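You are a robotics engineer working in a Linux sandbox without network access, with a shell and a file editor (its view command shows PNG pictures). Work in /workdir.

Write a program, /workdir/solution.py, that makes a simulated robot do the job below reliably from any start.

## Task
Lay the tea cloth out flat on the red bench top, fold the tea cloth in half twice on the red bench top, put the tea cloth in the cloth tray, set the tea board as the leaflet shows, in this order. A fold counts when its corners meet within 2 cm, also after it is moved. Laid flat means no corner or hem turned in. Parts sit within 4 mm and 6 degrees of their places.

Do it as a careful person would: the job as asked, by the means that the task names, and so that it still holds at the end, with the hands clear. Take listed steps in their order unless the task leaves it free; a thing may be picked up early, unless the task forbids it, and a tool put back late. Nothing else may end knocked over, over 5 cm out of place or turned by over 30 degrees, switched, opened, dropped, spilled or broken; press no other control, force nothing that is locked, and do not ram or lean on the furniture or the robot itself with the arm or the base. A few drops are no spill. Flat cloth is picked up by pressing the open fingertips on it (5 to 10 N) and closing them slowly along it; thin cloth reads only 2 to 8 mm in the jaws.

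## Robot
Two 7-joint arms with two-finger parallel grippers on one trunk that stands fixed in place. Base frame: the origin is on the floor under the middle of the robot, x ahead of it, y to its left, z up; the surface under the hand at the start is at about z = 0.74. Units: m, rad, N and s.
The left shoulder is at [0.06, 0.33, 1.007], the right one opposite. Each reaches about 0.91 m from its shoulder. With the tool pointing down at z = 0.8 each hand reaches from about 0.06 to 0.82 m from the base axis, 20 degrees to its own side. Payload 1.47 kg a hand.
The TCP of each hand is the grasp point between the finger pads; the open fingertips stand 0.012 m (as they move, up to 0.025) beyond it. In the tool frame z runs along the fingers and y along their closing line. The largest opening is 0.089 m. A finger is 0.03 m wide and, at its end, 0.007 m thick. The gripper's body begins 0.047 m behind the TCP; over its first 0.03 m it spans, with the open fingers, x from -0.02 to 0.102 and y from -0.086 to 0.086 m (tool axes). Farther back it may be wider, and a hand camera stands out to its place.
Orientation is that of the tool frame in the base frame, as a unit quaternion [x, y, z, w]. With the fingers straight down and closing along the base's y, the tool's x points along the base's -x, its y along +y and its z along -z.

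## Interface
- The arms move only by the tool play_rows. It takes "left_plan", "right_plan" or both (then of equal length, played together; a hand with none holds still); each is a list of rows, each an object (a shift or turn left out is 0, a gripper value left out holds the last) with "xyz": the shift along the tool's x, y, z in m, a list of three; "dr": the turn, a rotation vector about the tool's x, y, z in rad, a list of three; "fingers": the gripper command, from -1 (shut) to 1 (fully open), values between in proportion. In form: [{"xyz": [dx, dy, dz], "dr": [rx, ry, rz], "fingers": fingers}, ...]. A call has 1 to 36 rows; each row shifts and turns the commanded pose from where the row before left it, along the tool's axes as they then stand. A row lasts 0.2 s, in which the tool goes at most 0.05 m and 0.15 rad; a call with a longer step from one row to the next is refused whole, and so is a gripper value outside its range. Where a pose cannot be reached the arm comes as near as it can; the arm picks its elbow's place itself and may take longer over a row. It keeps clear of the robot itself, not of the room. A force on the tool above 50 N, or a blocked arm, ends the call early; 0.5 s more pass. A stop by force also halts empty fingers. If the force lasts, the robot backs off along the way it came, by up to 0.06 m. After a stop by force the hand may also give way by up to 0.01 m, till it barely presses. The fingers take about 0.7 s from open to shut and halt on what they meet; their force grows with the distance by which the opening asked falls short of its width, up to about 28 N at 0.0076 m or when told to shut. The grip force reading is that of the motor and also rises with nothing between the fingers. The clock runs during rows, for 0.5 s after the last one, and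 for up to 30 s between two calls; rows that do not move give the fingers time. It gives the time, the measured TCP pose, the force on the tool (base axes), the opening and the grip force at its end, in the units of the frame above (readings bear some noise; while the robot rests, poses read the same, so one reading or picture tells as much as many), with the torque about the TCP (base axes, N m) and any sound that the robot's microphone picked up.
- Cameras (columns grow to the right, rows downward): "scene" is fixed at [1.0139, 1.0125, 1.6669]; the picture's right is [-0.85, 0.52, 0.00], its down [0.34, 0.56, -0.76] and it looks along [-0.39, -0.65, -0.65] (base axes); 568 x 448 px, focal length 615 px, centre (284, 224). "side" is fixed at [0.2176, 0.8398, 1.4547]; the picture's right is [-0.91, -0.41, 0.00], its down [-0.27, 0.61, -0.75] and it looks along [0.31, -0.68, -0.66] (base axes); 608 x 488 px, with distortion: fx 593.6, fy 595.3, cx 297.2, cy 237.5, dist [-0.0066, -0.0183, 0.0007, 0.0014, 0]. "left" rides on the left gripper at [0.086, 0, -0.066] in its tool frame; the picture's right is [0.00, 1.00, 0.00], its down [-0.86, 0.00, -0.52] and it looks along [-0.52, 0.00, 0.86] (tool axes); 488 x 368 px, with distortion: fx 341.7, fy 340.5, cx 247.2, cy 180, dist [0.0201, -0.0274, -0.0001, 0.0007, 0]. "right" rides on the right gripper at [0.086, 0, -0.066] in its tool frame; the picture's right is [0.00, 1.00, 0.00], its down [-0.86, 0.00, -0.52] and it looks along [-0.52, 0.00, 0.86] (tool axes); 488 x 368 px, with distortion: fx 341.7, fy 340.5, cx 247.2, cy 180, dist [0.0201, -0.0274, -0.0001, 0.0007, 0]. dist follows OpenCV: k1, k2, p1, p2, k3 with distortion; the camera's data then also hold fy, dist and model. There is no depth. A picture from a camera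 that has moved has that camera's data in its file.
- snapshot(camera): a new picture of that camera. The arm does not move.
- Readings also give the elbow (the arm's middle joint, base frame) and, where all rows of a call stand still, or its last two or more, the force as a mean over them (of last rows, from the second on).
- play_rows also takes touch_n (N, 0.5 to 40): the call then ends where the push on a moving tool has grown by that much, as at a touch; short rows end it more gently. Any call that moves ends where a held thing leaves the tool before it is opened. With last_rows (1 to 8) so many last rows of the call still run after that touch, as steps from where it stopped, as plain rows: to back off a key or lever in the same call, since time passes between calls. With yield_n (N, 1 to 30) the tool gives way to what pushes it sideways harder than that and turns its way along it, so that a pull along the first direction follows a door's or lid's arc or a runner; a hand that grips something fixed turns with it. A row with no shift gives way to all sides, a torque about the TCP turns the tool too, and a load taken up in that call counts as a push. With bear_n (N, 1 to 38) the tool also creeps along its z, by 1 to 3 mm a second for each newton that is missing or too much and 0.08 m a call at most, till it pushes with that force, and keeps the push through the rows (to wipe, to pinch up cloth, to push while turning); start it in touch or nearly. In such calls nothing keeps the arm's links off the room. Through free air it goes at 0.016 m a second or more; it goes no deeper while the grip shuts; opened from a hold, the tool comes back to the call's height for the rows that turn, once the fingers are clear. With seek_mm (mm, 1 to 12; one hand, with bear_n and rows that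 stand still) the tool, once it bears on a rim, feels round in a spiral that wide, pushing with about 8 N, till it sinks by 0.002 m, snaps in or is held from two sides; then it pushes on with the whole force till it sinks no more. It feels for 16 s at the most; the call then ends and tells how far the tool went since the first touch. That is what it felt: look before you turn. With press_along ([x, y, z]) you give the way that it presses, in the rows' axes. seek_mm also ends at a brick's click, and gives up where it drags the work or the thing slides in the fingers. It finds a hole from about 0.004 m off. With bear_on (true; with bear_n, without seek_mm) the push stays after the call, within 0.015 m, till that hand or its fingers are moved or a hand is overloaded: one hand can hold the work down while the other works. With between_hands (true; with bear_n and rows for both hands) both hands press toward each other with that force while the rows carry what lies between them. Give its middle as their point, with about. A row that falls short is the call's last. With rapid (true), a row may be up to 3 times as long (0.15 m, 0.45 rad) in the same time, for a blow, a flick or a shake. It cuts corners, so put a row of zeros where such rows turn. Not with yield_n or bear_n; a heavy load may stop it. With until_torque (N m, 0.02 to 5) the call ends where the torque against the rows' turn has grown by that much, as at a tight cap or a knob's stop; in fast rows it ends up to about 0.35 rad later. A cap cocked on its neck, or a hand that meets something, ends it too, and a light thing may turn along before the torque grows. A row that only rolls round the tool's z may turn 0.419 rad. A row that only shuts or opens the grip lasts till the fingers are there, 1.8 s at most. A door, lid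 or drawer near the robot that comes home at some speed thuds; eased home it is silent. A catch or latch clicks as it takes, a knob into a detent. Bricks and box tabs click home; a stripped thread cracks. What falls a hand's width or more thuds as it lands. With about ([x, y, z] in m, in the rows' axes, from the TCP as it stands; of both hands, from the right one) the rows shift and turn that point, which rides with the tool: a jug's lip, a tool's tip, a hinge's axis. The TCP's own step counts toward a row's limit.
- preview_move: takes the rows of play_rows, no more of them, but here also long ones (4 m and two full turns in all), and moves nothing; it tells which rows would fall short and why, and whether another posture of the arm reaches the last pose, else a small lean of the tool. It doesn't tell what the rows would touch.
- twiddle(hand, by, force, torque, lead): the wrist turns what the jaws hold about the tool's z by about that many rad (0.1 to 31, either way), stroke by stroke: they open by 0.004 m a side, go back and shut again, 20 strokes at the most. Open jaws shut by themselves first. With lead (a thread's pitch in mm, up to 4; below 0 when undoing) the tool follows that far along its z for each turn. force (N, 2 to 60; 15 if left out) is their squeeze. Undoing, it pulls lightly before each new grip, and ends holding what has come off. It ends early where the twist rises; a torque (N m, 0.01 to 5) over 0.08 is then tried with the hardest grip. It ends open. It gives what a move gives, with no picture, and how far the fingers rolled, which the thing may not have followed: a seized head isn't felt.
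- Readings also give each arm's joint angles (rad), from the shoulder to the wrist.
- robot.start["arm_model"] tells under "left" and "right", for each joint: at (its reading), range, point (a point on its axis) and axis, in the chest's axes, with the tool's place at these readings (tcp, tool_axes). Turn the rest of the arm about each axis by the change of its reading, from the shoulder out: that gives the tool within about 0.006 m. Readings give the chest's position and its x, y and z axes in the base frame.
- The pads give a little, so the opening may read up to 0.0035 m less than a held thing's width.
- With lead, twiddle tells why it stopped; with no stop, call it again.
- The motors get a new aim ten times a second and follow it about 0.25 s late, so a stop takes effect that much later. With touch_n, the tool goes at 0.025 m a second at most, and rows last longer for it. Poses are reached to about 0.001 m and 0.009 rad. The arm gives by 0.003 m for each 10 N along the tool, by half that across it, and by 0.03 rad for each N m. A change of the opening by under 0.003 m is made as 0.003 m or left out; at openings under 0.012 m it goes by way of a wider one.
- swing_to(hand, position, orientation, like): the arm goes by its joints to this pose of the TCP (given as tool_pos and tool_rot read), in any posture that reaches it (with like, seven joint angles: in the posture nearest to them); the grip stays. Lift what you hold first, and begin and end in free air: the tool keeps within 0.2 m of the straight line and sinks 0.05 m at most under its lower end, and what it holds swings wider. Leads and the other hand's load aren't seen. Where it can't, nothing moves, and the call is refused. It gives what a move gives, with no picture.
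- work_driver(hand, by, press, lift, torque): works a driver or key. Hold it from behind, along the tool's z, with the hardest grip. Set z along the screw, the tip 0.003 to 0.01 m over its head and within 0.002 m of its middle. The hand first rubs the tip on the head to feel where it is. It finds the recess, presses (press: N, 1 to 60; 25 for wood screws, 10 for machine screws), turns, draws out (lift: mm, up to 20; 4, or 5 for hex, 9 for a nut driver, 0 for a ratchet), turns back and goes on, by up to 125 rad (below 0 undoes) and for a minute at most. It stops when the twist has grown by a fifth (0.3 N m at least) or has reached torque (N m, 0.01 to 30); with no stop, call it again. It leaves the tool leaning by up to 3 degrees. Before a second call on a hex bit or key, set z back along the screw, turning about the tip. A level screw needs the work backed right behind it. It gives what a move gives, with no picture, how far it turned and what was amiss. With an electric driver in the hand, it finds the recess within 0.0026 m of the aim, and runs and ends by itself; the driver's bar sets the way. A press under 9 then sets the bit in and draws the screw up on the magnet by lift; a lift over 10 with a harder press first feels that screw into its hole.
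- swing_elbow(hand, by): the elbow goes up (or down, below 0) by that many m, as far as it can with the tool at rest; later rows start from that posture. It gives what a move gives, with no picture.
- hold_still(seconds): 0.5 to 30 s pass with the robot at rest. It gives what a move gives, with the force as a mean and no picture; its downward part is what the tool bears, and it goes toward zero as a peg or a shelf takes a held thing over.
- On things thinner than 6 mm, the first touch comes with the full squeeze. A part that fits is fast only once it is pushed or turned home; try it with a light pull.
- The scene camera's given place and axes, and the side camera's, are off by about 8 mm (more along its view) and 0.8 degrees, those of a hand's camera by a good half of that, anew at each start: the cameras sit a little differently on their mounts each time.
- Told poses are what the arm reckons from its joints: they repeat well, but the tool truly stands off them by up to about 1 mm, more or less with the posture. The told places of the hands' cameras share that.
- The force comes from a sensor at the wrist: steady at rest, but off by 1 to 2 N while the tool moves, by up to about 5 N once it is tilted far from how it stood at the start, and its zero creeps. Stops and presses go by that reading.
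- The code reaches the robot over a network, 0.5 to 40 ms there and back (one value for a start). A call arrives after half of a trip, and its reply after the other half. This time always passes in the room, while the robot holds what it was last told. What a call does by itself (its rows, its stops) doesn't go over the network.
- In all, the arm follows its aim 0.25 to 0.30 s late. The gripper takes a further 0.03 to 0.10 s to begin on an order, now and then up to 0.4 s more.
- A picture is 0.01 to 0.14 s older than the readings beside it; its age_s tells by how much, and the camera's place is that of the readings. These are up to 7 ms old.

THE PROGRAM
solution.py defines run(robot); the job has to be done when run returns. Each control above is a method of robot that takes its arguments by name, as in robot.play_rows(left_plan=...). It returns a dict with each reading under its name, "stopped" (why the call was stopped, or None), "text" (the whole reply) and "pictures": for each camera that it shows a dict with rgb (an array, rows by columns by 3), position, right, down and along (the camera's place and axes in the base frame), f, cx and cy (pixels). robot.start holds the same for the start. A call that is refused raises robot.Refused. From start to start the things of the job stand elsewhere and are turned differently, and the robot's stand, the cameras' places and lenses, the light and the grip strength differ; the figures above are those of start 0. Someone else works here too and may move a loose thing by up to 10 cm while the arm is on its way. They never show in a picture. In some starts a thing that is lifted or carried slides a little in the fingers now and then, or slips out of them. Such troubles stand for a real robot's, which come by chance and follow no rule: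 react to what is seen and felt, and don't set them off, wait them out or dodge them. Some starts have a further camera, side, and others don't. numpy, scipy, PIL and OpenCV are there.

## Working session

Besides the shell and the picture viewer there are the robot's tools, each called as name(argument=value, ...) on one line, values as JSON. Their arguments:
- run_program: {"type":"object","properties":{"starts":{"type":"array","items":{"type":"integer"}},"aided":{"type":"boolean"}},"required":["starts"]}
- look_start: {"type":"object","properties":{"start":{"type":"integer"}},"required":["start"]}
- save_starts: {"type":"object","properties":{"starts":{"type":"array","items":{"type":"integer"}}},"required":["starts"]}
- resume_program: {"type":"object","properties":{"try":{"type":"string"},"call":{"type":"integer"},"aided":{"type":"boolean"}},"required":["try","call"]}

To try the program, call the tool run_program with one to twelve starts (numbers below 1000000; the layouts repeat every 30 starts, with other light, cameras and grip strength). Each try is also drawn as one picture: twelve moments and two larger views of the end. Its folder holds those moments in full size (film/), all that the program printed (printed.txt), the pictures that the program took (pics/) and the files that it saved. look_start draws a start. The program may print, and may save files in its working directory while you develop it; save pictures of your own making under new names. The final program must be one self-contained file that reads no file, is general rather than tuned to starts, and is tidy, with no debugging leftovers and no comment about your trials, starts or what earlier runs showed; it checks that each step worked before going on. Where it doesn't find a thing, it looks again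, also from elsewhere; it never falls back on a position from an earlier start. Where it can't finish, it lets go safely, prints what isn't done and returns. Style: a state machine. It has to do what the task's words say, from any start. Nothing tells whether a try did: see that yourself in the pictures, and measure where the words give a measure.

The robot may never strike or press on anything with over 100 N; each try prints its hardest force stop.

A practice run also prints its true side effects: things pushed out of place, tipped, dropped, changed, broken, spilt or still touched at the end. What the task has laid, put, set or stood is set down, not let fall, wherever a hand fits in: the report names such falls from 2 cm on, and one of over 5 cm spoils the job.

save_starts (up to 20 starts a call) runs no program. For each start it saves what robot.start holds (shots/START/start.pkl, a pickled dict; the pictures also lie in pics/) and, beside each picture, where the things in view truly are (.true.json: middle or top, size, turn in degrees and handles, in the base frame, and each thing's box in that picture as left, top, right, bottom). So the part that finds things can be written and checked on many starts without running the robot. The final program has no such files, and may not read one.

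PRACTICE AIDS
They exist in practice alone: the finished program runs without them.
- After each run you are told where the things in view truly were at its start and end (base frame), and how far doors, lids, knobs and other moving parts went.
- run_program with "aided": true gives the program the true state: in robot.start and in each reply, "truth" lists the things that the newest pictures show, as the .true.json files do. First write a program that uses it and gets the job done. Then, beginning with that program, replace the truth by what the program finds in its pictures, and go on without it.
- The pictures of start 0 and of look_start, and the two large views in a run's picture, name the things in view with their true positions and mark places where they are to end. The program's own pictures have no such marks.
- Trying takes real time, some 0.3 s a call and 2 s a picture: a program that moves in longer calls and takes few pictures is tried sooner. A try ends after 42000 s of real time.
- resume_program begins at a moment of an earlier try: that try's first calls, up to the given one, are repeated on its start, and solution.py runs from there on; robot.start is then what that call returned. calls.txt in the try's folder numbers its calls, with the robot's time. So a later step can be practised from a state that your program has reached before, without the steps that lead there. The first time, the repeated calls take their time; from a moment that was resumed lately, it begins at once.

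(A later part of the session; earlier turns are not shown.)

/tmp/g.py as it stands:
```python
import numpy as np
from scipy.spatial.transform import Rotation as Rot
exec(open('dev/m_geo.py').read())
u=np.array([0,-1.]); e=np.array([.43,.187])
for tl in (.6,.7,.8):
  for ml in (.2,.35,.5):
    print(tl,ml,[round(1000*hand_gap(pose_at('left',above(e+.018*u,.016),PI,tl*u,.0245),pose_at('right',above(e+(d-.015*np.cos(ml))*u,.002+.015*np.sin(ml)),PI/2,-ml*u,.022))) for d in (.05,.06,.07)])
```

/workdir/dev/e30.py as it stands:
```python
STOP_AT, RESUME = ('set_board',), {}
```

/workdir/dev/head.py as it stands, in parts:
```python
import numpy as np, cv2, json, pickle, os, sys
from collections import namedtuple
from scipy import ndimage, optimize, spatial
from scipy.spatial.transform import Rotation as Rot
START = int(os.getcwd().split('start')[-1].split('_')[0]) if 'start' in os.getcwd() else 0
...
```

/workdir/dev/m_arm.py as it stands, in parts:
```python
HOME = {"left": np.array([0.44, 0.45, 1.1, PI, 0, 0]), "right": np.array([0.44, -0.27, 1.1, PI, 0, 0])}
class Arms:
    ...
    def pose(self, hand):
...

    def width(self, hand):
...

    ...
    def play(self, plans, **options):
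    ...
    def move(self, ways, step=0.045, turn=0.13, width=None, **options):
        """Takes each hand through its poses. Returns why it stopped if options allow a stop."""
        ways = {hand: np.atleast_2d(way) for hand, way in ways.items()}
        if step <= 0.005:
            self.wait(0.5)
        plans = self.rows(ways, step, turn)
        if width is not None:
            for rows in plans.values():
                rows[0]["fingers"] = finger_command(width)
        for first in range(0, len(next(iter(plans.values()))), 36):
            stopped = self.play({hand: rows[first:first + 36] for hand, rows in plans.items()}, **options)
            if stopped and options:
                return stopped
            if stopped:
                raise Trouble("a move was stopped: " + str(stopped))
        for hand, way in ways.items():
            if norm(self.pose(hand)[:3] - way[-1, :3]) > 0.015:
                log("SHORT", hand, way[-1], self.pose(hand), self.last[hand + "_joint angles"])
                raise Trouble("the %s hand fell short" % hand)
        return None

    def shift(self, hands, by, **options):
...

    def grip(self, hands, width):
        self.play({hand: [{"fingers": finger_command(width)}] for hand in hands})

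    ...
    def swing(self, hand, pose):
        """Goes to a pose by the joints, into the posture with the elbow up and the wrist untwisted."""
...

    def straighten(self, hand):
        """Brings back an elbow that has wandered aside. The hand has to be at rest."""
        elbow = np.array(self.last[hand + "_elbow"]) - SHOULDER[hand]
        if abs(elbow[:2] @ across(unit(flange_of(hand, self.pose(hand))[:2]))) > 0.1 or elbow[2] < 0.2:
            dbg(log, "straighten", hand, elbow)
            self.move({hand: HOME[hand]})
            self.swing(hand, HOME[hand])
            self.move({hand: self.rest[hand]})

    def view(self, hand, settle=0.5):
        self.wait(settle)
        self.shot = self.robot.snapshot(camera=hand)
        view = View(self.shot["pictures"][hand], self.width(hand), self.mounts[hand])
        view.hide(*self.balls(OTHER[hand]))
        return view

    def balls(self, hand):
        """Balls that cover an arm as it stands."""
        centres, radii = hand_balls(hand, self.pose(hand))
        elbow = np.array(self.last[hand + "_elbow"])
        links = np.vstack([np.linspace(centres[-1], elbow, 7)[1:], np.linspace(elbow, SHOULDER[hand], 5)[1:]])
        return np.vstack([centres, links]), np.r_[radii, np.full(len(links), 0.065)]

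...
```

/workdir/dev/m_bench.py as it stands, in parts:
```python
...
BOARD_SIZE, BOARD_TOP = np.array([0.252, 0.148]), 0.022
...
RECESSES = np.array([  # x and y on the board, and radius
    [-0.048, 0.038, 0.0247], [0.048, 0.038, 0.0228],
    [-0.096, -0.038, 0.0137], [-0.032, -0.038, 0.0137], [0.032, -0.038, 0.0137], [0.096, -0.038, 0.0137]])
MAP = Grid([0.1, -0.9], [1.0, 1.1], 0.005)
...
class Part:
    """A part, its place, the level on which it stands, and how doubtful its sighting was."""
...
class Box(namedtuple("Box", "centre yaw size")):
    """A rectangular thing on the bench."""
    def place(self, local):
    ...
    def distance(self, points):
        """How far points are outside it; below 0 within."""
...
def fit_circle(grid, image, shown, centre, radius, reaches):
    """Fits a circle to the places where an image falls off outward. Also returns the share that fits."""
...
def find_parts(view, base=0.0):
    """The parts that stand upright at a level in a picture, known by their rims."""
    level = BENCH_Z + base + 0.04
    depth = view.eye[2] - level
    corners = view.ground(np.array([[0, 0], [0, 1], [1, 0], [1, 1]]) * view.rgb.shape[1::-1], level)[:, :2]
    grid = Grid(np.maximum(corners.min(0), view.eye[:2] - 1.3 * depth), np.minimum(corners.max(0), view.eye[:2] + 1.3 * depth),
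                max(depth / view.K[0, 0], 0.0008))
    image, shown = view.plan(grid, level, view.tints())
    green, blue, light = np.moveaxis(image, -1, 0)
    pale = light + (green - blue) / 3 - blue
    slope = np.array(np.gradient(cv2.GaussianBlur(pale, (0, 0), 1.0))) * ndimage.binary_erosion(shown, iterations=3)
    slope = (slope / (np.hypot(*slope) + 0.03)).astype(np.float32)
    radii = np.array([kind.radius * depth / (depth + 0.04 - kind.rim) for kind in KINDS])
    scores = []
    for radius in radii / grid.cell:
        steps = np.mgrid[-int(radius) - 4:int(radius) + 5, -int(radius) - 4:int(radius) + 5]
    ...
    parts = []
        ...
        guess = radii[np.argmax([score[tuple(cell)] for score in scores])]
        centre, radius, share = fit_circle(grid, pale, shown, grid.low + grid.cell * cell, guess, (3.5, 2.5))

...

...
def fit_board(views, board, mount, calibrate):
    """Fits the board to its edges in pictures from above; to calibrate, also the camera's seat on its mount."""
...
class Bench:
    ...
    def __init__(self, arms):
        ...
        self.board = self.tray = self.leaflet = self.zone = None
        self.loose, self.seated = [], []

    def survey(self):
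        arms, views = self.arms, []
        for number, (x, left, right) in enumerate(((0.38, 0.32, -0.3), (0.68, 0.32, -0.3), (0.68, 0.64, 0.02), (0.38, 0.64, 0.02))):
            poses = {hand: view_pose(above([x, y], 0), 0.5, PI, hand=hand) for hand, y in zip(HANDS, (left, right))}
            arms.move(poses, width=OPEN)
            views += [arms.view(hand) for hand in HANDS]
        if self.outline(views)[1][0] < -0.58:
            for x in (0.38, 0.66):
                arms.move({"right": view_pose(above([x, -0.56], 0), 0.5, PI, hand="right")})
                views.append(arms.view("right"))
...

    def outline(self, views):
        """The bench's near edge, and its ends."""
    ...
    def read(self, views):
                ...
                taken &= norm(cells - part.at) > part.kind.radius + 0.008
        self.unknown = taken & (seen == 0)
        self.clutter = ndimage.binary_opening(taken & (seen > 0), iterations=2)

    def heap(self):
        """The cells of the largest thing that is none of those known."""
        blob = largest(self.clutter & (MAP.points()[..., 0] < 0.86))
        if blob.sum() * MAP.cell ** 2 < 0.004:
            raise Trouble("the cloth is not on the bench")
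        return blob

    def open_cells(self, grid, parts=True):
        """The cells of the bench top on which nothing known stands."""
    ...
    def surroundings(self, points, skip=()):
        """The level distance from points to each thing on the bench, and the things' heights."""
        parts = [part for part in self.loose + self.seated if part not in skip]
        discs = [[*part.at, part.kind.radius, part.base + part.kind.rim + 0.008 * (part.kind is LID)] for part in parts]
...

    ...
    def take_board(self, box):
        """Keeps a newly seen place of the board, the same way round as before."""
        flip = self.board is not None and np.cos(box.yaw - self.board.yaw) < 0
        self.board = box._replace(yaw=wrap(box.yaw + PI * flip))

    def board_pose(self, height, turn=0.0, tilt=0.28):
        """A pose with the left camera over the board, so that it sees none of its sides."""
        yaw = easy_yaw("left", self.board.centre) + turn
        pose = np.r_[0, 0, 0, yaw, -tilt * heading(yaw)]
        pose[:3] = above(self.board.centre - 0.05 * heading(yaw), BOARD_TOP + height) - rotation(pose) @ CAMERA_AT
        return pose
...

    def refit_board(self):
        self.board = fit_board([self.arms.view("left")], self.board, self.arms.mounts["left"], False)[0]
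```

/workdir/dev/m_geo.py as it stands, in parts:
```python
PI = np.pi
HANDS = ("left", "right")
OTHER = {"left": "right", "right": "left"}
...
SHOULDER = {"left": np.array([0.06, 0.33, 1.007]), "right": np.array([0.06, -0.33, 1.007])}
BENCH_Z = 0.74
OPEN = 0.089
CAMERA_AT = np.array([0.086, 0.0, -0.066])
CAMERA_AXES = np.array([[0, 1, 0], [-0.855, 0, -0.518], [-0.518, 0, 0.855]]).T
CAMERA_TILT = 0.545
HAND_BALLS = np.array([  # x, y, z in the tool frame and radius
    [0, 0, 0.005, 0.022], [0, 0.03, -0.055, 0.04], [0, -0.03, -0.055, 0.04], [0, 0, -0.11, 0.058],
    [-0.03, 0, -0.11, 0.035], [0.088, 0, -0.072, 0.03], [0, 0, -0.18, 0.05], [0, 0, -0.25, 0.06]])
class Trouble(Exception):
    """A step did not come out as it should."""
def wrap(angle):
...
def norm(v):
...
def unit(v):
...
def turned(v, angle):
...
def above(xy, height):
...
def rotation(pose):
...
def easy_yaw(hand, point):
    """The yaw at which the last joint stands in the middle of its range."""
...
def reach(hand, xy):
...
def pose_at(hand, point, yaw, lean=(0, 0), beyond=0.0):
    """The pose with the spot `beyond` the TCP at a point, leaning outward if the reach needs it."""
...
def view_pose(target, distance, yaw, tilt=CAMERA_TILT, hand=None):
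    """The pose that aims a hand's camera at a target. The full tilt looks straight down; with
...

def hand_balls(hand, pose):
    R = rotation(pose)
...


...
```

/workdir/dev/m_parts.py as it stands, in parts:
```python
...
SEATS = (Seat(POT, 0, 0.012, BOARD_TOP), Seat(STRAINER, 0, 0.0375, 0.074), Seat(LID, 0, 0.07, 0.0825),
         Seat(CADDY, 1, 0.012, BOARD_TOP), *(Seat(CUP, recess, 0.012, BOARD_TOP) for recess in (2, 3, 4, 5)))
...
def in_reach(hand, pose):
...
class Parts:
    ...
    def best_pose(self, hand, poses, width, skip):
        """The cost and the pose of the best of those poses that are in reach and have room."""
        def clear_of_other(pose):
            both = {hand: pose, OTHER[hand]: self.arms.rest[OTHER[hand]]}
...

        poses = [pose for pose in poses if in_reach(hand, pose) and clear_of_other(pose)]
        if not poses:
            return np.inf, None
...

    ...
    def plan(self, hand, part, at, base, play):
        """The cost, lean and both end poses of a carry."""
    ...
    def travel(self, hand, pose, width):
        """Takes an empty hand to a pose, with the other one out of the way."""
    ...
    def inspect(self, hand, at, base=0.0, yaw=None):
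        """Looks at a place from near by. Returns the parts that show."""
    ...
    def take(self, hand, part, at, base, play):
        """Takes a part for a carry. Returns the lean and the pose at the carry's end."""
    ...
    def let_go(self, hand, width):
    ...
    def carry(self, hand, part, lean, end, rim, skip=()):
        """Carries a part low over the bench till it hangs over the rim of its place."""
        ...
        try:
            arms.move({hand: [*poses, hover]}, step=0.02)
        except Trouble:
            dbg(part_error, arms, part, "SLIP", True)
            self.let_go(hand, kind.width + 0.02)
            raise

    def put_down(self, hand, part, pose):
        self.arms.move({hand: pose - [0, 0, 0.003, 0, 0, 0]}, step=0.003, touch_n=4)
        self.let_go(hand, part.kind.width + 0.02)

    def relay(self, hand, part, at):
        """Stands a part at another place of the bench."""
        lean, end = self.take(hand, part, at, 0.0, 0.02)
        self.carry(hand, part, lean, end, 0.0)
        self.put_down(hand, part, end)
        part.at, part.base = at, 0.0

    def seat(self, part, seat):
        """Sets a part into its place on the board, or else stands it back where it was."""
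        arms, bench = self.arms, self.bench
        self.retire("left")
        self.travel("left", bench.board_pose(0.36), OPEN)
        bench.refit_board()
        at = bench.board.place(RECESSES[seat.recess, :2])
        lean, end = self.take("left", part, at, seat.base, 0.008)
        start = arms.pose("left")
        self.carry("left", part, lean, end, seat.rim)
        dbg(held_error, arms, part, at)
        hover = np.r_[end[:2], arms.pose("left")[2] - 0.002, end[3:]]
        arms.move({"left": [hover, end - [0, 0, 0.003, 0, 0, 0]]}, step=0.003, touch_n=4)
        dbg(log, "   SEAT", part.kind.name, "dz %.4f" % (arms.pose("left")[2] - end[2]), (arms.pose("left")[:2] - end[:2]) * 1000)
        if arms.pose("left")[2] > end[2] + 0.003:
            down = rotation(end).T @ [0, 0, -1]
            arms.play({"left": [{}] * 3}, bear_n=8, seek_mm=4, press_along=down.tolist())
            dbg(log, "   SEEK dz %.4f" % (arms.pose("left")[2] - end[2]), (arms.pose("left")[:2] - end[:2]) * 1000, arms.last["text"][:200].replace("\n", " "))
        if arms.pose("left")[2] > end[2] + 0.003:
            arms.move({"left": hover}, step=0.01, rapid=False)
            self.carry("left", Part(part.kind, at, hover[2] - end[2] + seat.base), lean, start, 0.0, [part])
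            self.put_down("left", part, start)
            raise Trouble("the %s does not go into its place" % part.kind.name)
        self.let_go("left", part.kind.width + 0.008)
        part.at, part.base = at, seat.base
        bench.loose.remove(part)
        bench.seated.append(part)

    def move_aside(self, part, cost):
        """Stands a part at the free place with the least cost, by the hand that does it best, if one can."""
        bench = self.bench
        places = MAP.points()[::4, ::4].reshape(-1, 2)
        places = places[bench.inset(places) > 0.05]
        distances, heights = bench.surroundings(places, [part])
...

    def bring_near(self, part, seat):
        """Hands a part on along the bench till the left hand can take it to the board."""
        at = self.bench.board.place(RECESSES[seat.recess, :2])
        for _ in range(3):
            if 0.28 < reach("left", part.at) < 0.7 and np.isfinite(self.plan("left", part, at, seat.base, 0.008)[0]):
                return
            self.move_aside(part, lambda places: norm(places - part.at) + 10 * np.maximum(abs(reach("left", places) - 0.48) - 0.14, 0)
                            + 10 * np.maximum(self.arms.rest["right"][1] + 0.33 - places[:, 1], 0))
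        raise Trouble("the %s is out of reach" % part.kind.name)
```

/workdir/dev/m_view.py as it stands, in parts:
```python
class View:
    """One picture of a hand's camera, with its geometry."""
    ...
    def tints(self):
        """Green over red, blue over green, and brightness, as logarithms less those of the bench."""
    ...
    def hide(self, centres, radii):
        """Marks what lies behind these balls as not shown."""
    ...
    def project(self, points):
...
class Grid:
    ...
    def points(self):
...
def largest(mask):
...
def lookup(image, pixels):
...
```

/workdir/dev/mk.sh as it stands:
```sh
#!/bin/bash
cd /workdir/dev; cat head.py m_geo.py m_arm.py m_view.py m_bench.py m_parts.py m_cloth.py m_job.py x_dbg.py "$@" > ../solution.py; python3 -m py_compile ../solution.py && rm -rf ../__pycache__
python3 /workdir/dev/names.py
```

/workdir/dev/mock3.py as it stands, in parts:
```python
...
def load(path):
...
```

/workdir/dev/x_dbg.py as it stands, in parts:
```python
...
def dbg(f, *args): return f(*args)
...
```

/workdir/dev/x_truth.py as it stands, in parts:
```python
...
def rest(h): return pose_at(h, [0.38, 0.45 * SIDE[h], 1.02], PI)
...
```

```bash
cd /workdir; cp -r dev dev_075; python3 - <<'Q'
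import re
p='dev/m_geo.py'; s=open(p).read()
old=s[s.index('def hand_balls(hand, pose):'):]
new='''def arm_balls(hand, pose, elbow=None):
    """The centres and radii of balls that cover an arm. An elbow that isn't given points upward."""
    R, shoulder = rotation(pose), SHOULDER[hand]
    centres = pose[:3] + HAND_BALLS[:, :3] @ R.T
    inward = unit(shoulder - centres[-1])
    wrist = centres[-1] + 0.076 * unit(inward - R[:, 2] * (inward @ R[:, 2]))
    if elbow is None:
        way, length = unit(wrist - shoulder), norm(wrist - shoulder)
        along = np.clip((UPPER_ARM ** 2 - FOREARM ** 2 + length ** 2) / (2 * length), -UPPER_ARM, UPPER_ARM)
        elbow = shoulder + along * way + np.sqrt(UPPER_ARM ** 2 - along ** 2) * unit([0, 0, 1] - way * way[2])
    links = np.vstack([np.linspace(wrist, elbow, 7), np.linspace(elbow, shoulder, 5)[1:]])
    return np.vstack([centres, links]), np.r_[HAND_BALLS[:, 3], np.full(len(links), 0.062)]


def arm_gap(poses):
    """The room between the two arms."""
    (a, ra), (b, rb) = (arm_balls(hand, poses[hand]) for hand in HANDS)
    return (norm(a[:, None] - b[None]) - ra[:, None] - rb[None]).min()
'''
s=s.replace(old,new).replace('OPEN = 0.089\n','OPEN = 0.089\nUPPER_ARM, FOREARM = 0.298, 0.351\n')
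open(p,'w').write(s)
Q
cat dev/head.py dev/m_geo.py > /tmp/g.py; cat >> /tmp/g.py <<'Q'
for l,r in (([.447,-.111,.894],[.659,-.123,.882]),([.392,-.245,.944],[.55,-.25,.95])):
    for yl in (-1.565,0,PI):
        print([round(arm_gap({'left':np.r_[l,yl,0,0],'right':pose_at('right',r,yr)}),3) for yr in (1.57,PI,0,-1.57)])
print('hem along x, by y of hem: left-near/right-far, left-far/right-near')
for y in (-.3,-.2,-.1,0,.1,.2):
    f=lambda a,b: round(arm_gap({'left':pose_at('left',[a,y,.8],-1.57),'right':pose_at('right',[b,y,.8],1.57)}),3)
    print(y,f(.4,.63),f(.63,.4))
Q
python3 /tmp/g.py; grep -h SHORT runs/075_*/log.txt | cut -c1-200 | head -30
```

```text
[np.float64(-0.04), np.float64(-0.04), np.float64(-0.04), np.float64(-0.04)]
[np.float64(-0.04), np.float64(-0.04), np.float64(-0.04), np.float64(-0.04)]
[np.float64(-0.04), np.float64(-0.04), np.float64(-0.04), np.float64(-0.04)]
[np.float64(-0.078), np.float64(-0.078), np.float64(-0.078), np.float64(-0.078)]
[np.float64(-0.078), np.float64(-0.078), np.float64(-0.078), np.float64(-0.078)]
[np.float64(-0.078), np.float64(-0.078), np.float64(-0.078), np.float64(-0.078)]
hem along x, by y of hem: left-near/right-far, left-far/right-near
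-0.3 -0.037 0.061
-0.2 -0.032 0.04
-0.1 -0.017 0.018
0 0.0 0.0
0.1 0.018 -0.017
0.2 0.04 -0.032
SHORT left [ .643 -.059  1.093 -3.134  .141 -.295] [ .392 -.245  .944 -1.603  .14  -.007] [.555 .853 .944 1.166 -.803 1.396 2.967]
SHORT left [ .643 -.069  1.093 -.001  .156 -.308] [ .399 -.248  .944  1.725  .128  .017] [.918 .733 .279 1.093 -.319 1.307 -.213]
SHORT left [ .36  -.045  .794  1.725  .     .   ] [ .43  -.19   .979  1.722  .089  .008] [.78 .578 .298 1.243 -.25 1.311 -.328]
SHORT left [.42  .58  1.08  3.142 .    .   ] [ .484 -.07   1.177  1.596  .055  .013] [.681 .747 .48 .342 -.424 2.056 -.714]
SHORT left [ .484 -.07   1.236  1.596  .055  .013] [ .483 -.069  1.177  1.596  .055  .013] [.682 .745 .48 .34 -.424 2.058 -.712]
SHORT left [ .448 -.137  .797 -1.5    .     .   ] [ .446 -.111  .89  -1.565 -.001 -.001] [.454 .504 .485 1.648 -.26 1.054 2.592]
SHORT left [ .447 -.111  .95  -1.565  .    -.003] [ .447 -.111  .894 -1.565  .    -.003] [.452 .501 .485 1.644 -.258 1.058 2.59]
SHORT left [ .447 -.111  .954 -1.565  .    -.003] [ .447 -.111  .894 -1.565  .    -.003] [.452 .501 .485 1.644 -.258 1.058 2.59]
SHORT left [ .447 -.111  .954 -1.565  .    -.003] [ .447 -.111  .894 -1.565  .    -.003] [.452 .501 .485 1.644 -.258 1.058 2.59]
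SHORT left [ .486  .001  1.169  3.142  .545 -.   ] [ .447 -.111  .894 -1.565  .    -.003] [.452 .501 .485 1.644 -.258 1.058 2.59]
SHORT left [ .447 -.111  .954 -1.565  .    -.003] [ .447 -.111  .894 -1.565  .    -.003] [.452 .501 .485 1.644 -.258 1.058 2.59]
SHORT left [ .447 -.111  .954 -1.565  .    -.003] [ .447 -.111  .894 -1.565  .    -.003] [.452 .501 .485 1.644 -.258 1.058 2.59]
SHORT left [ .447 -.111  .954 -1.565  .    -.003] [ .447 -.111  .894 -1.565  .    -.003] [.452 .501 .485 1.644 -.258 1.058 2.59]
SHORT left [ .555  .078  .884 -1.571  .     .   ] [ .566  .08   .796 -1.574 -.715 -.047] [.253 1.356 .354 .436 -.017 2.012 2.016]
SHORT left [ .566  .08   .857 -1.574 -.715 -.047] [ .564  .081  .841 -1.574 -.711 -.048] [.251 1.286 .353 .436 .003 2.075 2.035]
SHORT left [ .564  .081  .901 -1.575 -.712 -.049] [ .561  .082  .871 -1.572 -.706 -.05 ] [.267 1.288 .353 .342 .01 2.157 2.053]
SHORT left [ .561  .082  .931 -1.572 -.706 -.05 ] [ .56   .082  .886 -1.572 -.703 -.053] [.258 1.246 .356 .379 .019 2.159 2.061]
SHORT left [ .732  .096  1.063 -1.568  .188 -.267] [ .384  .093  .809 -1.565  .045 -.017] [.716 .038 -.08 2.531 -.019 .525 2.227]
SHORT right [ .666 -.01   .845 -2.959 -.     .004] [ .665 -.011  .812 -2.959  .002  .004] [3.06 -1.454 -1.609 1.018 -1.45 1.597 .75]
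SHORT right [ .665 -.011  .872 -2.959  .002  .004] [ .666 -.011  .828 -2.959  .002  .004] [3.065 -1.429 -1.599 1.002 -1.436 1.62 .744]
SHORT right [ .666 -.012  .888 -2.967  .002  .004] [ .667 -.013  .844 -2.967  .003  .006] [3.063 -1.396 -1.609 .998 -1.403 1.627 .745]
SHORT right [ .723 -.02   1.113  1.571  .389  .182] [ .696 -.028  1.127  1.948  .347  .163] [3.061 -.991 -1.555 .822 -1.278 1.607 1.998]
SHORT left [.42  .58  1.08  3.142 .    .   ] [ .692  .019  .921 -2.241  .001  .007] [.435 1.127 .112 .429 -.106 1.588 1.382]
SHORT left [ .692  .019  .981 -2.241  .001  .007] [ .691  .02   .928 -2.241  .002  .005] [.436 1.127 .11 .41 -.105 1.606 1.381]
SHORT left [ .691  .02   .988 -2.241  .002  .005] [ .69   .021  .935 -2.241  .009  .004] [.438 1.077 .086 .482 -.084 1.58 1.377]
SHORT left [ .689  .02   .995 -2.241  .009  .004] [ .688  .021  .942 -2.241  .009  .004] [.445 1.127 .084 .368 -.082 1.642 1.374]
SHORT left [ .743  .006  1.091 -3.153  .351 -.369] [ .417 -.203  .955 -1.534  .147  .006] [.819 .569 .29 1.335 -.307 1.204 2.77]
SHORT left [ .681 -.009  1.093 -3.141  .184 -.302] [ .421 -.189  .972 -1.596  .147 -.008] [-1.384 -.84 1.93 1.349 .698 1.337 2.152]
SHORT left [ .68  -.013  1.093 -3.167  .192 -.308] [ .397 -.167  1.006 -1.538  .164  .014] [.66 .407 .475 1.461 -.351 1.265 2.794]
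```

```bash
cd /workdir; python3 - <<'Q'
def edit(path, pairs):
    s=open(path).read()
    for old,new in pairs:
        assert s.count(old)==1, (path, s.count(old), old)
        s=s.replace(old,new)
    open(path,'w').write(s)
open('dev/ed.py','w').write('''def edit(path, pairs):
    path='/workdir/dev/'+path; s=open(path).read()
    for old,new in pairs:
        if isinstance(old,tuple):
            i=s.index(old[0]); j=s.index(old[1],i+1) if old[1] else len(s); assert s.count(old[0])==1,old; s=s[:i]+new+s[j:]
        else:
            assert s.count(old)==1, (path, s.count(old), old); s=s.replace(old,new)
    open(path,'w').write(s)
''')
import sys; sys.path.insert(0,'dev'); from ed import edit
edit('m_arm.py',[
('''        ways = {hand: np.atleast_2d(way) for hand, way in ways.items()}
''','''        ways = {hand: np.array([pose_at(hand, p[:3], p[3], p[4:]) for p in np.atleast_2d(way)]) for hand, way in ways.items()}
'''),
('''    def grip(self, hands, width):''','''    def nudge(self, steps, **options):
        """Shifts each hand by its steps from where it was last told to be, as while it presses on something."""
        return self.play({hand: [{"xyz": (rotation(self.pose(hand)).T @ step).tolist()} for step in own]
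                          for hand, own in steps.items()}, **options)

    def grip(self, hands, width):'''),
(('    def straighten(self, hand):','    def view(self'),'''    def askew(self, hand):
        """Whether an elbow has wandered aside."""
        return abs(self.last[hand + "_joint angles"][2]) > 0.3 or self.last[hand + "_elbow"][2] < SHOULDER[hand][2] + 0.2

    def straighten(self, hand):
        """Brings back the elbow of an arm that is at rest."""
        if self.askew(hand):
            dbg(log, "straighten", hand, np.array(self.last[hand + "_joint angles"][:3]))
            self.move({hand: HOME[hand]})
            self.swing(hand, HOME[hand])
            self.move({hand: self.rest[hand]})

    def untangle(self):
        """Frees arms that have run into each other or to the end of a joint."""
        for hand in 2 * HANDS:
            with suppress(Trouble, self.robot.Refused):
                self.shift([hand], [0, 0, 0.05], step=0.02, rapid=False)
            with suppress(Trouble, self.robot.Refused):
                self.shift([hand], 0.1 * unit(HOME[hand][:3] - self.pose(hand)[:3]), step=0.02, rapid=False)
        for hand in 2 * HANDS:
            with suppress(self.robot.Refused):
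                self.swing(hand, HOME[hand])

'''),
('''        view.hide(*self.balls(OTHER[hand]))
''','''        view.hide(*arm_balls(OTHER[hand], self.pose(OTHER[hand]), np.array(self.last[OTHER[hand] + "_elbow"])))
'''),
(('\n    def balls(self, hand):',None),''),
])
edit('head.py',[('from collections import namedtuple\n','from collections import namedtuple\nfrom contextlib import suppress\n')])
edit('m_parts.py',[
(('        def clear_of_other(pose):','        if not poses:'),'''        other = {OTHER[hand]: self.arms.rest[OTHER[hand]]}
        poses = [pose for pose in poses if in_reach(hand, pose) and arm_gap({hand: pose, **other}) > 0.03]
''')])
Q
grep -n "clearance\|hand_gap\|hand_balls\|\.balls" dev/m_*.py dev/x_dbg.py dev/mock3.py | cut -c1-120; grep -h "elbow" runs/075_start199/calls.txt | head -2; head -c 600 runs/075_start199/calls.txt; ls runs/075_start199 | head -80 | tr '\n' ' '
```

```text
dev/mock3.py:39:            a=S.Arms(s); a.last=s.r; g=S.hand_gap(a.pose('left'),a.pose('right'))
1 3.9 s swing_to
2 7.4 s swing_to
3 8.9 s play_rows
4 9.9 s hold_still
5 9.9 s snapshot
6 10.9 s hold_still
7 11.0 s snapshot
8 13.3 s play_rows
9 14.3 s hold_still
10 14.3 s snapshot
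11 15.3 s hold_still
12 15.4 s snapshot
13 18.4 s play_rows
14 19.4 s hold_still
15 19.4 s snapshot
16 20.4 s hold_still
17 20.4 s snapshot
18 23.2 s play_rows
19 24.2 s hold_still
20 24.2 s snapshot
21 25.2 s hold_still
22 25.3 s snapshot
23 31.6 s play_rows
24 33.4 s play_rows
25 34.4 s hold_still
26 34.4 s snapshot
27 37.6 s play_rows
28 38.6 s hold_still
29 38.6 s snapshot
30 40.7 s play_rows
31 41.7 s hold_scalls.txt film film.png log.txt o01.png o02.png o03.png o04.png o05.png o06.png o07.png o08.png o09.png o10.png o11.png o12.png o13.png o14.png o15.png o16.png o17.png o18.png o19.png o20.png o21.png o22.png o23.png o24.png o25.png o26.png o27.png o28.png o29.png o30.png o31.png o32.png o33.png o34.png o35.png o36.png o37.png pics printed.txt sight01.pkl sight02.pkl sight03.pkl sight04.pkl sight05.pkl sight06.pkl sight07.pkl sight08.pkl sight09.pkl sight10.pkl sight11.pkl sight12.pkl sight13.pkl sight14.pkl sight15.pkl sight16.pkl sight17.pkl sight18.pkl sight22.pkl sight23.pkl sight24.pkl sight25.pkl sight26.pkl sight27.pkl sight28.pkl sight29.pkl sight30.pkl sight31.pkl sight32.pkl sight33.pkl sight34.pkl sight35.pkl sight36.pkl sight37.pkl solution.py state0.0.pkl state1011.3.pkl 
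```

```bash
cd /workdir; sed -i 's/g=S.hand_gap(a.pose(.left.),a.pose(.right.))/g=S.arm_gap({h:a.pose(h) for h in S.HANDS})/' dev/mock3.py; dev/mk.sh e30.py; cat > /tmp/t.py <<'Q'
import sys,glob,pickle; sys.path.insert(0,'/workdir'); sys.path.insert(0,'/workdir/dev')
import os; os.chdir('/tmp'); import solution as S, numpy as np, cv2
ims=[]
for f in sorted(glob.glob('/workdir/runs/074_*/end.pkl')):
    d,b=pickle.load(open(f,'rb')); v=S.View.__new__(S.View); v.__dict__.update(d); B=S.Box(*b); print(f[-16:-8],end=' ')
    ims.append(v.rgb[20:300,84:404,::-1])
    for base in (.012,.07,.0375):
        for p in S.find_parts(v,base):
            l=S.turned(p.at-B.centre,-B.yaw); k=np.argmin(S.norm(S.RECESSES[:,:2]-l)); e=S.norm(S.RECESSES[k,:2]-l)
            if e<.02 and (base==.012 or k==0): print('%s%d@%g:%.1f/%.1f'%(p.kind.name[:3],k,base*1000,e*1000,p.doubt),end=' ')
    print()
while len(ims)<8: ims.append(ims[0]*0)
cv2.imwrite('/workdir/view/a.png',np.vstack([np.hstack(ims[:4]),np.hstack(ims[4:8])]))
Q
python3 /tmp/t.py
```

```text
start123 cup5@12:1.1/4.0 lid0@12:2.8/4.7 lid0@70:1.2/2.4 lid0@37.5:2.0/2.2 
start135 cup4@12:1.2/3.2 cup5@12:1.1/2.8 lid0@70:2.6/2.2 lid0@37.5:4.6/2.4 
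start153 cup5@12:1.3/3.8 lid0@12:3.5/4.9 lid0@70:0.9/2.7 lid0@37.5:2.3/2.3 
start154 cad1@12:0.3/3.1 cup2@12:0.3/3.5 pot0@37.5:5.9/4.5 
start160 cad1@12:0.8/3.5 lid0@70:4.0/4.9 lid0@37.5:11.3/3.4 
start167 cad1@12:0.7/2.8 lid0@70:0.6/2.9 lid0@37.5:5.0/2.8 
start172 cup4@12:0.6/3.7 cup5@12:0.9/4.5 lid0@12:7.6/5.1 lid0@70:0.5/2.8 lid0@37.5:4.5/2.4 
start176 cup2@12:1.3/4.0 cad1@12:2.0/3.1 
```

View /workdir/view/a.png

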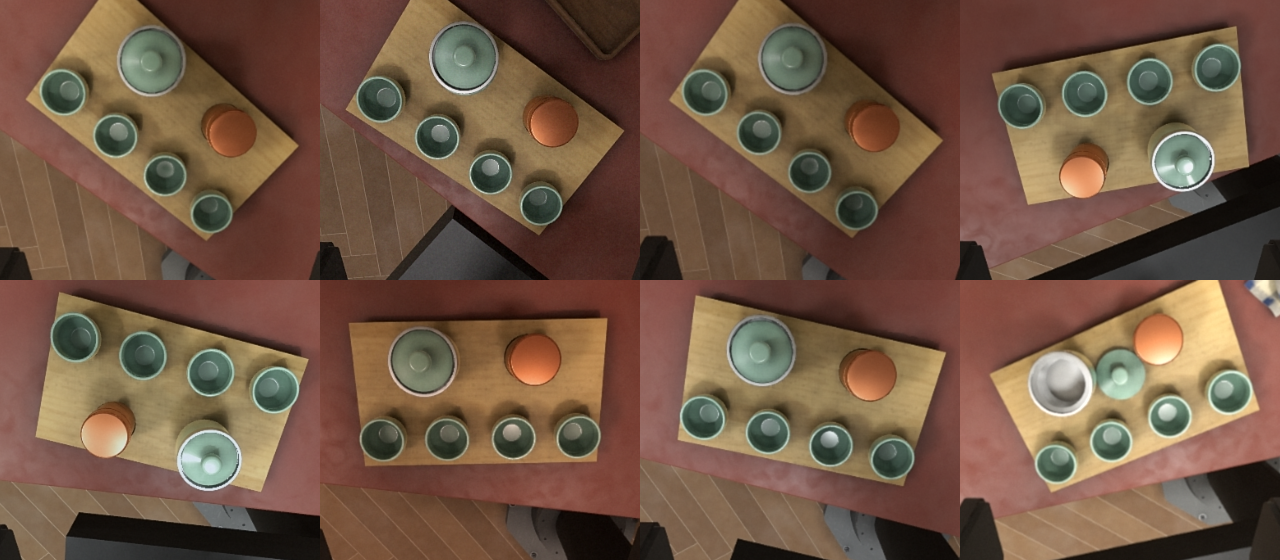

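```bash
cd /workdir; python3 - <<'Q'
import sys; sys.path.insert(0,'dev'); from ed import edit
edit('m_bench.py',[
('''    slope = np.array(np.gradient(cv2.GaussianBlur(pale, (0, 0), 1.0)))''','''    edge = pale if base == 0 else EDGE(green, blue, light, pale)
    slope = np.array(np.gradient(cv2.GaussianBlur(edge, (0, 0), 1.0)))'''),
('fit_circle(grid, pale, shown,','fit_circle(grid, edge, shown,')])
Q
dev/mk.sh e30.py; cat > /tmp/t.py <<'Q'
import sys,glob,pickle; sys.path.insert(0,'/workdir'); sys.path.insert(0,'/workdir/dev')
import os; os.chdir('/tmp'); import solution as S, numpy as np, cv2
V=[]
for f in sorted(glob.glob('/workdir/runs/074_*/end.pkl')):
    d,b=pickle.load(open(f,'rb')); v=S.View.__new__(S.View); v.__dict__.update(d); V.append((f[-11:-8],v,S.Box(*b)))
for name,E in dict(a=lambda g,b,l,p:abs(g+b),b=lambda g,b,l,p:abs(g+b)+.3*p,c=lambda g,b,l,p:abs(g+b)+.6*p,d=lambda g,b,l,p:abs(g+b)+.3*l).items():
    S.EDGE=E; print(name)
    for n,v,B in V:
        print('  ',n,end=' ')
        for base in (.012,.022):
            for p in S.find_parts(v,base):
                l=S.turned(p.at-B.centre,-B.yaw); k=np.argmin(S.norm(S.RECESSES[:,:2]-l)); e=S.norm(S.RECESSES[k,:2]-l)
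                if (base==.012 and k>0 and e<.02) or (base==.022 and e>.02): print('%s%d:%.1f/%.1f'%(p.kind.name[:3],k,e*1000,p.doubt),end=' ')
        print()
print('colours')
for n,v,B in V:
    T=v.tints(); out=[]
    for s in S.SEATS[1:]:
        at=B.place(S.RECESSES[s.recess,:2]); ring=np.c_[at+.75*s.kind.radius*S.FAN,np.full(32,.74+s.base+s.kind.rim)]
        c=S.lookup(T,v.project(ring))[:,:2]; out.append('%s %.2f %.2f %.2f'%(s.kind.name[:3],*np.median(c,0),np.percentile(S.norm(c-s.kind.looks[1:3]),85)))
    w=S.lookup(T,v.project(np.c_[B.place(np.array([[.1,.04],[-.11,.04],[0,0]])),np.full(3,.762)]))[:,:2]
    print(n,' | '.join(out[:5]),'wood',np.median(w,0))
Q
python3 /tmp/t.py
```

```text
undefined {'EDGE'}
a
   123 cup5:0.6/1.6 cup4:0.3/1.6 cup3:0.3/1.7 cup2:1.0/2.1 cad1:1.2/2.7 
   135 cup2:1.3/2.1 cup3:0.3/2.2 cup4:0.7/2.1 cup5:1.4/2.0 cad1:2.6/2.3 
   153 cup5:0.9/2.2 cup4:0.9/1.8 cup3:1.0/1.5 cup2:0.3/1.9 cad1:2.0/3.0 
   154 cup2:0.6/1.5 cup3:1.0/1.1 cup4:1.0/1.3 cup5:1.1/2.1 
   160 cup2:1.0/1.4 cup3:0.2/1.3 cup4:1.0/1.8 cup5:0.9/2.5 
   167 cup2:0.7/2.4 cup3:0.9/1.8 cup4:0.8/1.6 cup5:0.5/2.1 cad1:0.3/3.1 
   172 cup2:0.6/1.8 cup3:0.7/1.5 cup4:0.5/1.6 cup5:0.2/2.4 cad1:0.7/2.6 
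   176 cup2:0.5/2.0 cup3:0.7/2.0 cup4:1.0/1.5 cup5:0.6/1.6 cad1:1.0/2.8 lid1:49.2/2.6 
b
   123 cup5:0.8/1.6 cup4:0.3/1.6 cup3:0.4/1.7 cup2:0.9/2.4 cad1:1.2/2.6 
   135 cup2:1.3/2.1 cup3:0.4/2.3 cup4:0.9/2.2 cup5:1.3/2.0 cad1:2.5/2.1 
   153 cup5:1.0/1.9 cup4:0.8/1.8 cup2:0.4/1.5 cup3:0.9/1.5 cad1:2.0/3.2 
   154 cup2:0.6/1.5 cup3:1.1/1.2 cup4:1.0/1.3 cup5:1.2/2.1 
   160 cad1:1.2/5.1 cup2:0.9/1.7 cup3:0.2/1.4 cup4:1.1/1.8 cup5:0.9/2.5 
   167 cup2:0.8/2.4 cup3:0.9/1.8 cup4:0.8/1.7 cup5:0.6/2.1 cad1:0.3/3.0 
   172 cup2:0.5/2.1 cup3:0.7/1.5 cup4:0.5/1.6 cup5:0.4/2.2 cad1:0.7/2.5 
   176 cup2:0.7/2.0 cup3:0.9/2.1 cup4:0.9/1.5 cup5:0.5/1.6 cad1:0.9/2.0 lid1:49.2/2.9 
c
   123 cup5:0.9/1.9 cup4:0.3/1.7 cup3:0.4/2.0 cup2:0.9/2.8 cad1:1.2/2.5 
   135 cup2:1.4/2.3 cup3:0.5/2.3 cup4:1.0/2.2 cup5:1.2/2.1 cad1:2.5/2.3 
   153 cup5:1.1/2.4 cup2:0.5/1.7 cup4:0.7/1.9 cup3:0.8/1.5 cad1:2.1/3.4 
   154 cad1:2.1/4.6 cup2:0.5/1.8 cup3:1.1/1.2 cup4:1.0/1.4 cup5:1.3/2.2 
   160 cup2:0.9/1.8 cup3:0.2/1.4 cup4:1.2/1.9 cup5:0.9/2.7 
   167 cup2:0.8/2.7 cup3:1.0/1.8 cup4:0.9/1.8 cup5:0.7/2.1 cad1:0.2/2.8 
   172 cup2:0.4/2.1 cup3:0.8/1.5 cup4:0.5/1.7 cup5:0.5/2.2 cad1:0.7/2.3 
   176 cup2:0.8/2.0 cup3:1.0/2.4 cup4:0.9/1.5 cup5:0.4/1.8 cad1:1.1/1.6 lid1:49.2/3.0 
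d
   123 cup5:0.8/1.9 cup4:0.3/1.6 cup3:0.4/1.7 cup2:0.9/2.1 cad1:1.2/2.6 
   135 cup2:1.3/2.1 cup3:0.4/2.3 cup4:0.9/2.2 cup5:1.3/2.0 cad1:2.5/2.1 
   153 cup5:1.1/2.2 cup4:0.8/1.8 cup2:0.4/1.8 cup3:0.9/1.5 cad1:2.1/2.9 
   154 cad1:2.1/4.6 cup2:0.6/1.5 cup3:1.1/1.1 cup4:1.0/1.3 cup5:1.3/2.2 
   160 cup2:0.9/1.4 cup3:0.2/1.4 cup4:1.1/1.8 cup5:0.9/2.5 
   167 cup2:0.8/2.4 cup3:1.0/1.8 cup4:0.9/1.7 cup5:0.6/2.2 cad1:0.3/2.9 
   172 cup2:0.4/1.8 cup3:0.7/1.5 cup4:0.5/1.6 cup5:0.4/2.2 cad1:0.7/2.2 
   176 cup2:0.7/2.0 cup3:0.9/2.1 cup4:0.9/1.5 cup5:0.4/1.6 cad1:1.1/2.3 lid1:49.2/2.9 
colours
123 str 0.68 0.01 0.23 | lid 0.68 0.01 0.05 | cad -0.04 -0.32 0.08 | cup 0.76 -0.01 0.09 | cup 0.75 -0.01 0.08 wood [ 0.343 -0.249]
135 str 0.68 0.04 0.24 | lid 0.68 0.03 0.05 | cad -0.03 -0.30 0.08 | cup 0.75 -0.01 0.09 | cup 0.75 -0.01 0.10 wood [ 0.344 -0.256]
153 str 0.68 0.01 0.23 | lid 0.68 0.00 0.05 | cad -0.04 -0.33 0.10 | cup 0.75 -0.02 0.09 | cup 0.74 -0.04 0.12 wood [ 0.332 -0.27 ]
154 str 0.63 0.01 0.20 | lid 0.65 0.01 0.04 | cad 0.08 -0.24 0.25 | cup 0.72 -0.04 0.08 | cup 0.73 -0.03 0.09 wood [ 0.315 -0.248]
160 str 0.63 0.02 0.19 | lid 0.64 0.01 0.03 | cad 0.22 -0.16 0.47 | cup 0.72 -0.03 0.07 | cup 0.72 -0.04 0.10 wood [ 0.331 -0.235]
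167 str 0.66 -0.01 0.22 | lid 0.65 -0.02 0.06 | cad -0.03 -0.31 0.12 | cup 0.71 -0.06 0.11 | cup 0.71 -0.05 0.11 wood [ 0.305 -0.272]
172 str 0.65 -0.00 0.22 | lid 0.65 -0.01 0.06 | cad -0.03 -0.31 0.08 | cup 0.73 -0.04 0.09 | cup 0.73 -0.03 0.10 wood [ 0.309 -0.256]
176 str 0.45 0.10 0.07 | lid 0.46 0.10 0.23 | cad -0.01 -0.31 0.40 | cup 0.70 -0.05 0.11 | cup 0.70 -0.04 0.09 wood [ 0.291 -0.252]
```

```bash
cd /workdir; python3 - <<'Q'
import sys; sys.path.insert(0,'dev'); from ed import edit
edit('m_bench.py',[
('EDGE(green, blue, light, pale)','abs(green + blue) + 0.6 * pale'),
('''        self.loose, self.seated = [], []
''','''        self.loose, self.seated = [], {}
        self.surveys = 0
'''),
(('    def survey(self):','        if self.outline(views)[1][0]'),'''    def survey(self):
        """Looks over the whole bench with both hands' cameras, each time from somewhat other places."""
        arms, views = self.arms, []
        aside = np.array([(0, 0), (0.04, 0.06), (-0.02, 0.11)][self.surveys % 3])
        self.surveys += 1
        for x, left, right in ((0.38, 0.32, -0.3), (0.68, 0.32, -0.3), (0.68, 0.64, 0.02), (0.38, 0.64, 0.02)):
            arms.move({hand: view_pose(above(aside + [x, y], 0), 0.5, PI, hand=hand) for hand, y in zip(HANDS, (left, right))}, width=OPEN)
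            views += [arms.view(hand) for hand in HANDS]
'''),
('''self.loose + self.seated if part not in skip]''','''self.loose + list(self.seated.values()) if part not in skip]'''),
('''        self.board = box._replace(yaw=wrap(box.yaw + PI * flip))
''','''        self.board = box._replace(yaw=wrap(box.yaw + PI * flip))
        for seat, part in self.seated.items():
            part.at = self.place_of(seat)

    def place_of(self, seat):
        return self.board.place(RECESSES[seat.recess, :2])
'''),
(('\n    def refit_board(self):',None),''),
('''        self.unknown = taken & (seen == 0)
''',''),
('''    def heap(self):
        """The cells of the largest thing that is none of those known."""
        blob = largest(self.clutter & (MAP.points()[..., 0] < 0.86))
        if blob.sum() * MAP.cell ** 2 < 0.004:
            raise Trouble("the cloth is not on the bench")
        return blob
''','''    def heap(self):
        """The middle of the largest thing that is none of those known, or None. It no longer counts as clutter."""
        blob = largest(self.clutter & (MAP.points()[..., 0] < 0.86))
        if blob.sum() * MAP.cell ** 2 < 0.004:
            return None
        self.clutter &= ~blob
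        return MAP.points()[blob].mean(0)
'''),
])
edit('m_parts.py',[
(('        try:\n            arms.move({hand: [*poses, hover]}','    def relay('),'''        arms.move({hand: [*poses, hover]}, step=0.02)

    def lower(self, hand, pose):
        """Lowers a part till it bears on something. Returns how far above the pose that is."""
        arms = self.arms
        for _ in range(2):
            arms.move({hand: np.r_[pose[:2], arms.pose(hand)[2] - 0.001, pose[3:]]}, step=0.005, touch_n=4)
        dbg(log, "   hover", (arms.pose(hand) - pose)[:2] * 1000)
        arms.move({hand: pose - [0, 0, 0.025, 0, 0, 0]}, step=0.003, touch_n=4)
        return arms.pose(hand)[2] - pose[2]

    @contextmanager
    def holding_on(self, hand, kind):
        """Lets go of a part after a carry; if that went wrong, it is first lowered where it hangs."""
        try:
            yield
        except Trouble:
            dbg(log, "   CARRY FAILED", self.arms.width(hand), self.arms.pose(hand), self.arms.last["time"])
            if self.arms.width(hand) > kind.width - 0.008:
                self.arms.shift([hand], [0, 0, BENCH_Z + 0.02 - self.arms.pose(hand)[2]], step=0.004, touch_n=4)
            raise
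        finally:
            self.let_go(hand, kind.width + 0.009)

'''),
(('    def relay(','    def move_aside('),'''    def relay(self, hand, part, at):
        """Stands a part at another place of the bench."""
        lean, end = self.take(hand, part, at, 0.0, 0.02)
        with self.holding_on(hand, part.kind):
            self.carry(hand, part, lean, end, 0.0)
            self.lower(hand, end)
        part.at, part.base = at, 0.0

    def seat(self, part, seat):
        """Sets a part into its place on the board, or else stands it back where it was."""
        arms, bench = self.arms, self.bench
        at = bench.place_of(seat)
        lean, end = self.take("left", part, at, seat.base, 0.008)
        start = arms.pose("left")
        with self.holding_on("left", part.kind):
            self.carry("left", part, lean, end, seat.rim)
            short = self.lower("left", end)
            dbg(log, "   SEAT", part.kind.name, "dz %.4f" % short, (arms.pose("left")[:2] - end[:2]) * 1000)
            if short > 0.003:
                arms.play({"left": [{}] * 3}, bear_n=8, seek_mm=4, press_along=(rotation(end).T @ [0, 0, -1]).tolist())
                short = arms.pose("left")[2] - end[2]
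                dbg(log, "   SEEK dz %.4f" % short, (arms.pose("left")[:2] - end[:2]) * 1000)
            if short > 0.003:
                lift = seat.rim + 0.012 - seat.base
                arms.shift(["left"], [0, 0, max(lift, short + 0.004) - short + min(short, 0.012)], step=0.01, rapid=False)
                self.carry("left", Part(part.kind, arms.pose("left")[:2] + at - end[:2], seat.base + lift), lean, start, 0.0, [part])
                self.lower("left", start)
        if abs(short + 0.002) > 0.005:
            raise Trouble("the %s does not go into its place" % part.kind.name)
        part.at, part.base = at, seat.base
        bench.loose.remove(part)
        bench.seated[seat] = part

    def review_board(self):
        """Looks where the board is, whether the parts on it are in their places, and whether others stand on it."""
        bench = self.bench
        self.travel("left", bench.board_pose(0.36), OPEN)
        view = self.arms.view("left")
        bench.take_board(fit_board([view], bench.board, self.arms.mounts["left"], False)[0])
        dbg(save_board, self, view)
        for recess in {seat.recess for seat in bench.seated}:
            seat = max((seat for seat in bench.seated if seat.recess == recess), key=lambda seat: seat.base)
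            at = bench.place_of(seat)
            looks = chain([find_parts(view, seat.base)], (self.inspect("left", at, seat.base, easy_yaw("left", at) + turn) for turn in (0, 1.5, -1.5)))
            if not any(part.kind is seat.kind and norm(part.at - at) < 0.005 for parts in looks for part in parts):
                print("the %s is not in its place" % seat.kind.name)
                dbg(log, "NOT IN PLACE", seat.kind.name, seat.recess)
                del bench.seated[seat]
        return view

    def strays(self, view, seat):
        """The parts for a seat that stand on the board without having been set there."""
        bench = self.bench
        parts = [part for part in find_parts(view, seat.base) if norm(part.at - bench.place_of(seat)) < 0.008]
        parts += [part for part in find_parts(view, BOARD_TOP) if bench.board.distance(part.at) < 0
                  and all(norm(part.at - other.at) > 0.025 for other in parts + list(bench.seated.values()))]
        return [part for part in parts if part.kind is seat.kind]

'''),
(('    def bring_near(',None),'''    def bring_near(self, part, seat):
        """Hands a part on along the bench if the left hand cannot take it to the board. Returns whether it did."""
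        if 0.28 < reach("left", part.at) < 0.7 and np.isfinite(self.plan("left", part, self.bench.place_of(seat), seat.base, 0.008)[0]):
            return False
        if not self.move_aside(part, lambda places: norm(places - part.at) + 10 * np.maximum(abs(reach("left", places) - 0.48) - 0.14, 0)
                               + 10 * np.maximum(self.arms.rest["right"][1] + 0.33 - places[:, 1], 0) + (norm(places - part.at) < 0.05)):
            raise Trouble("the %s is out of reach" % part.kind.name)
        return True
'''),
])
edit('head.py',[('from contextlib import suppress\n','from contextlib import contextmanager, suppress\nfrom itertools import chain\n')])
Q
```

```text
(no output)
```

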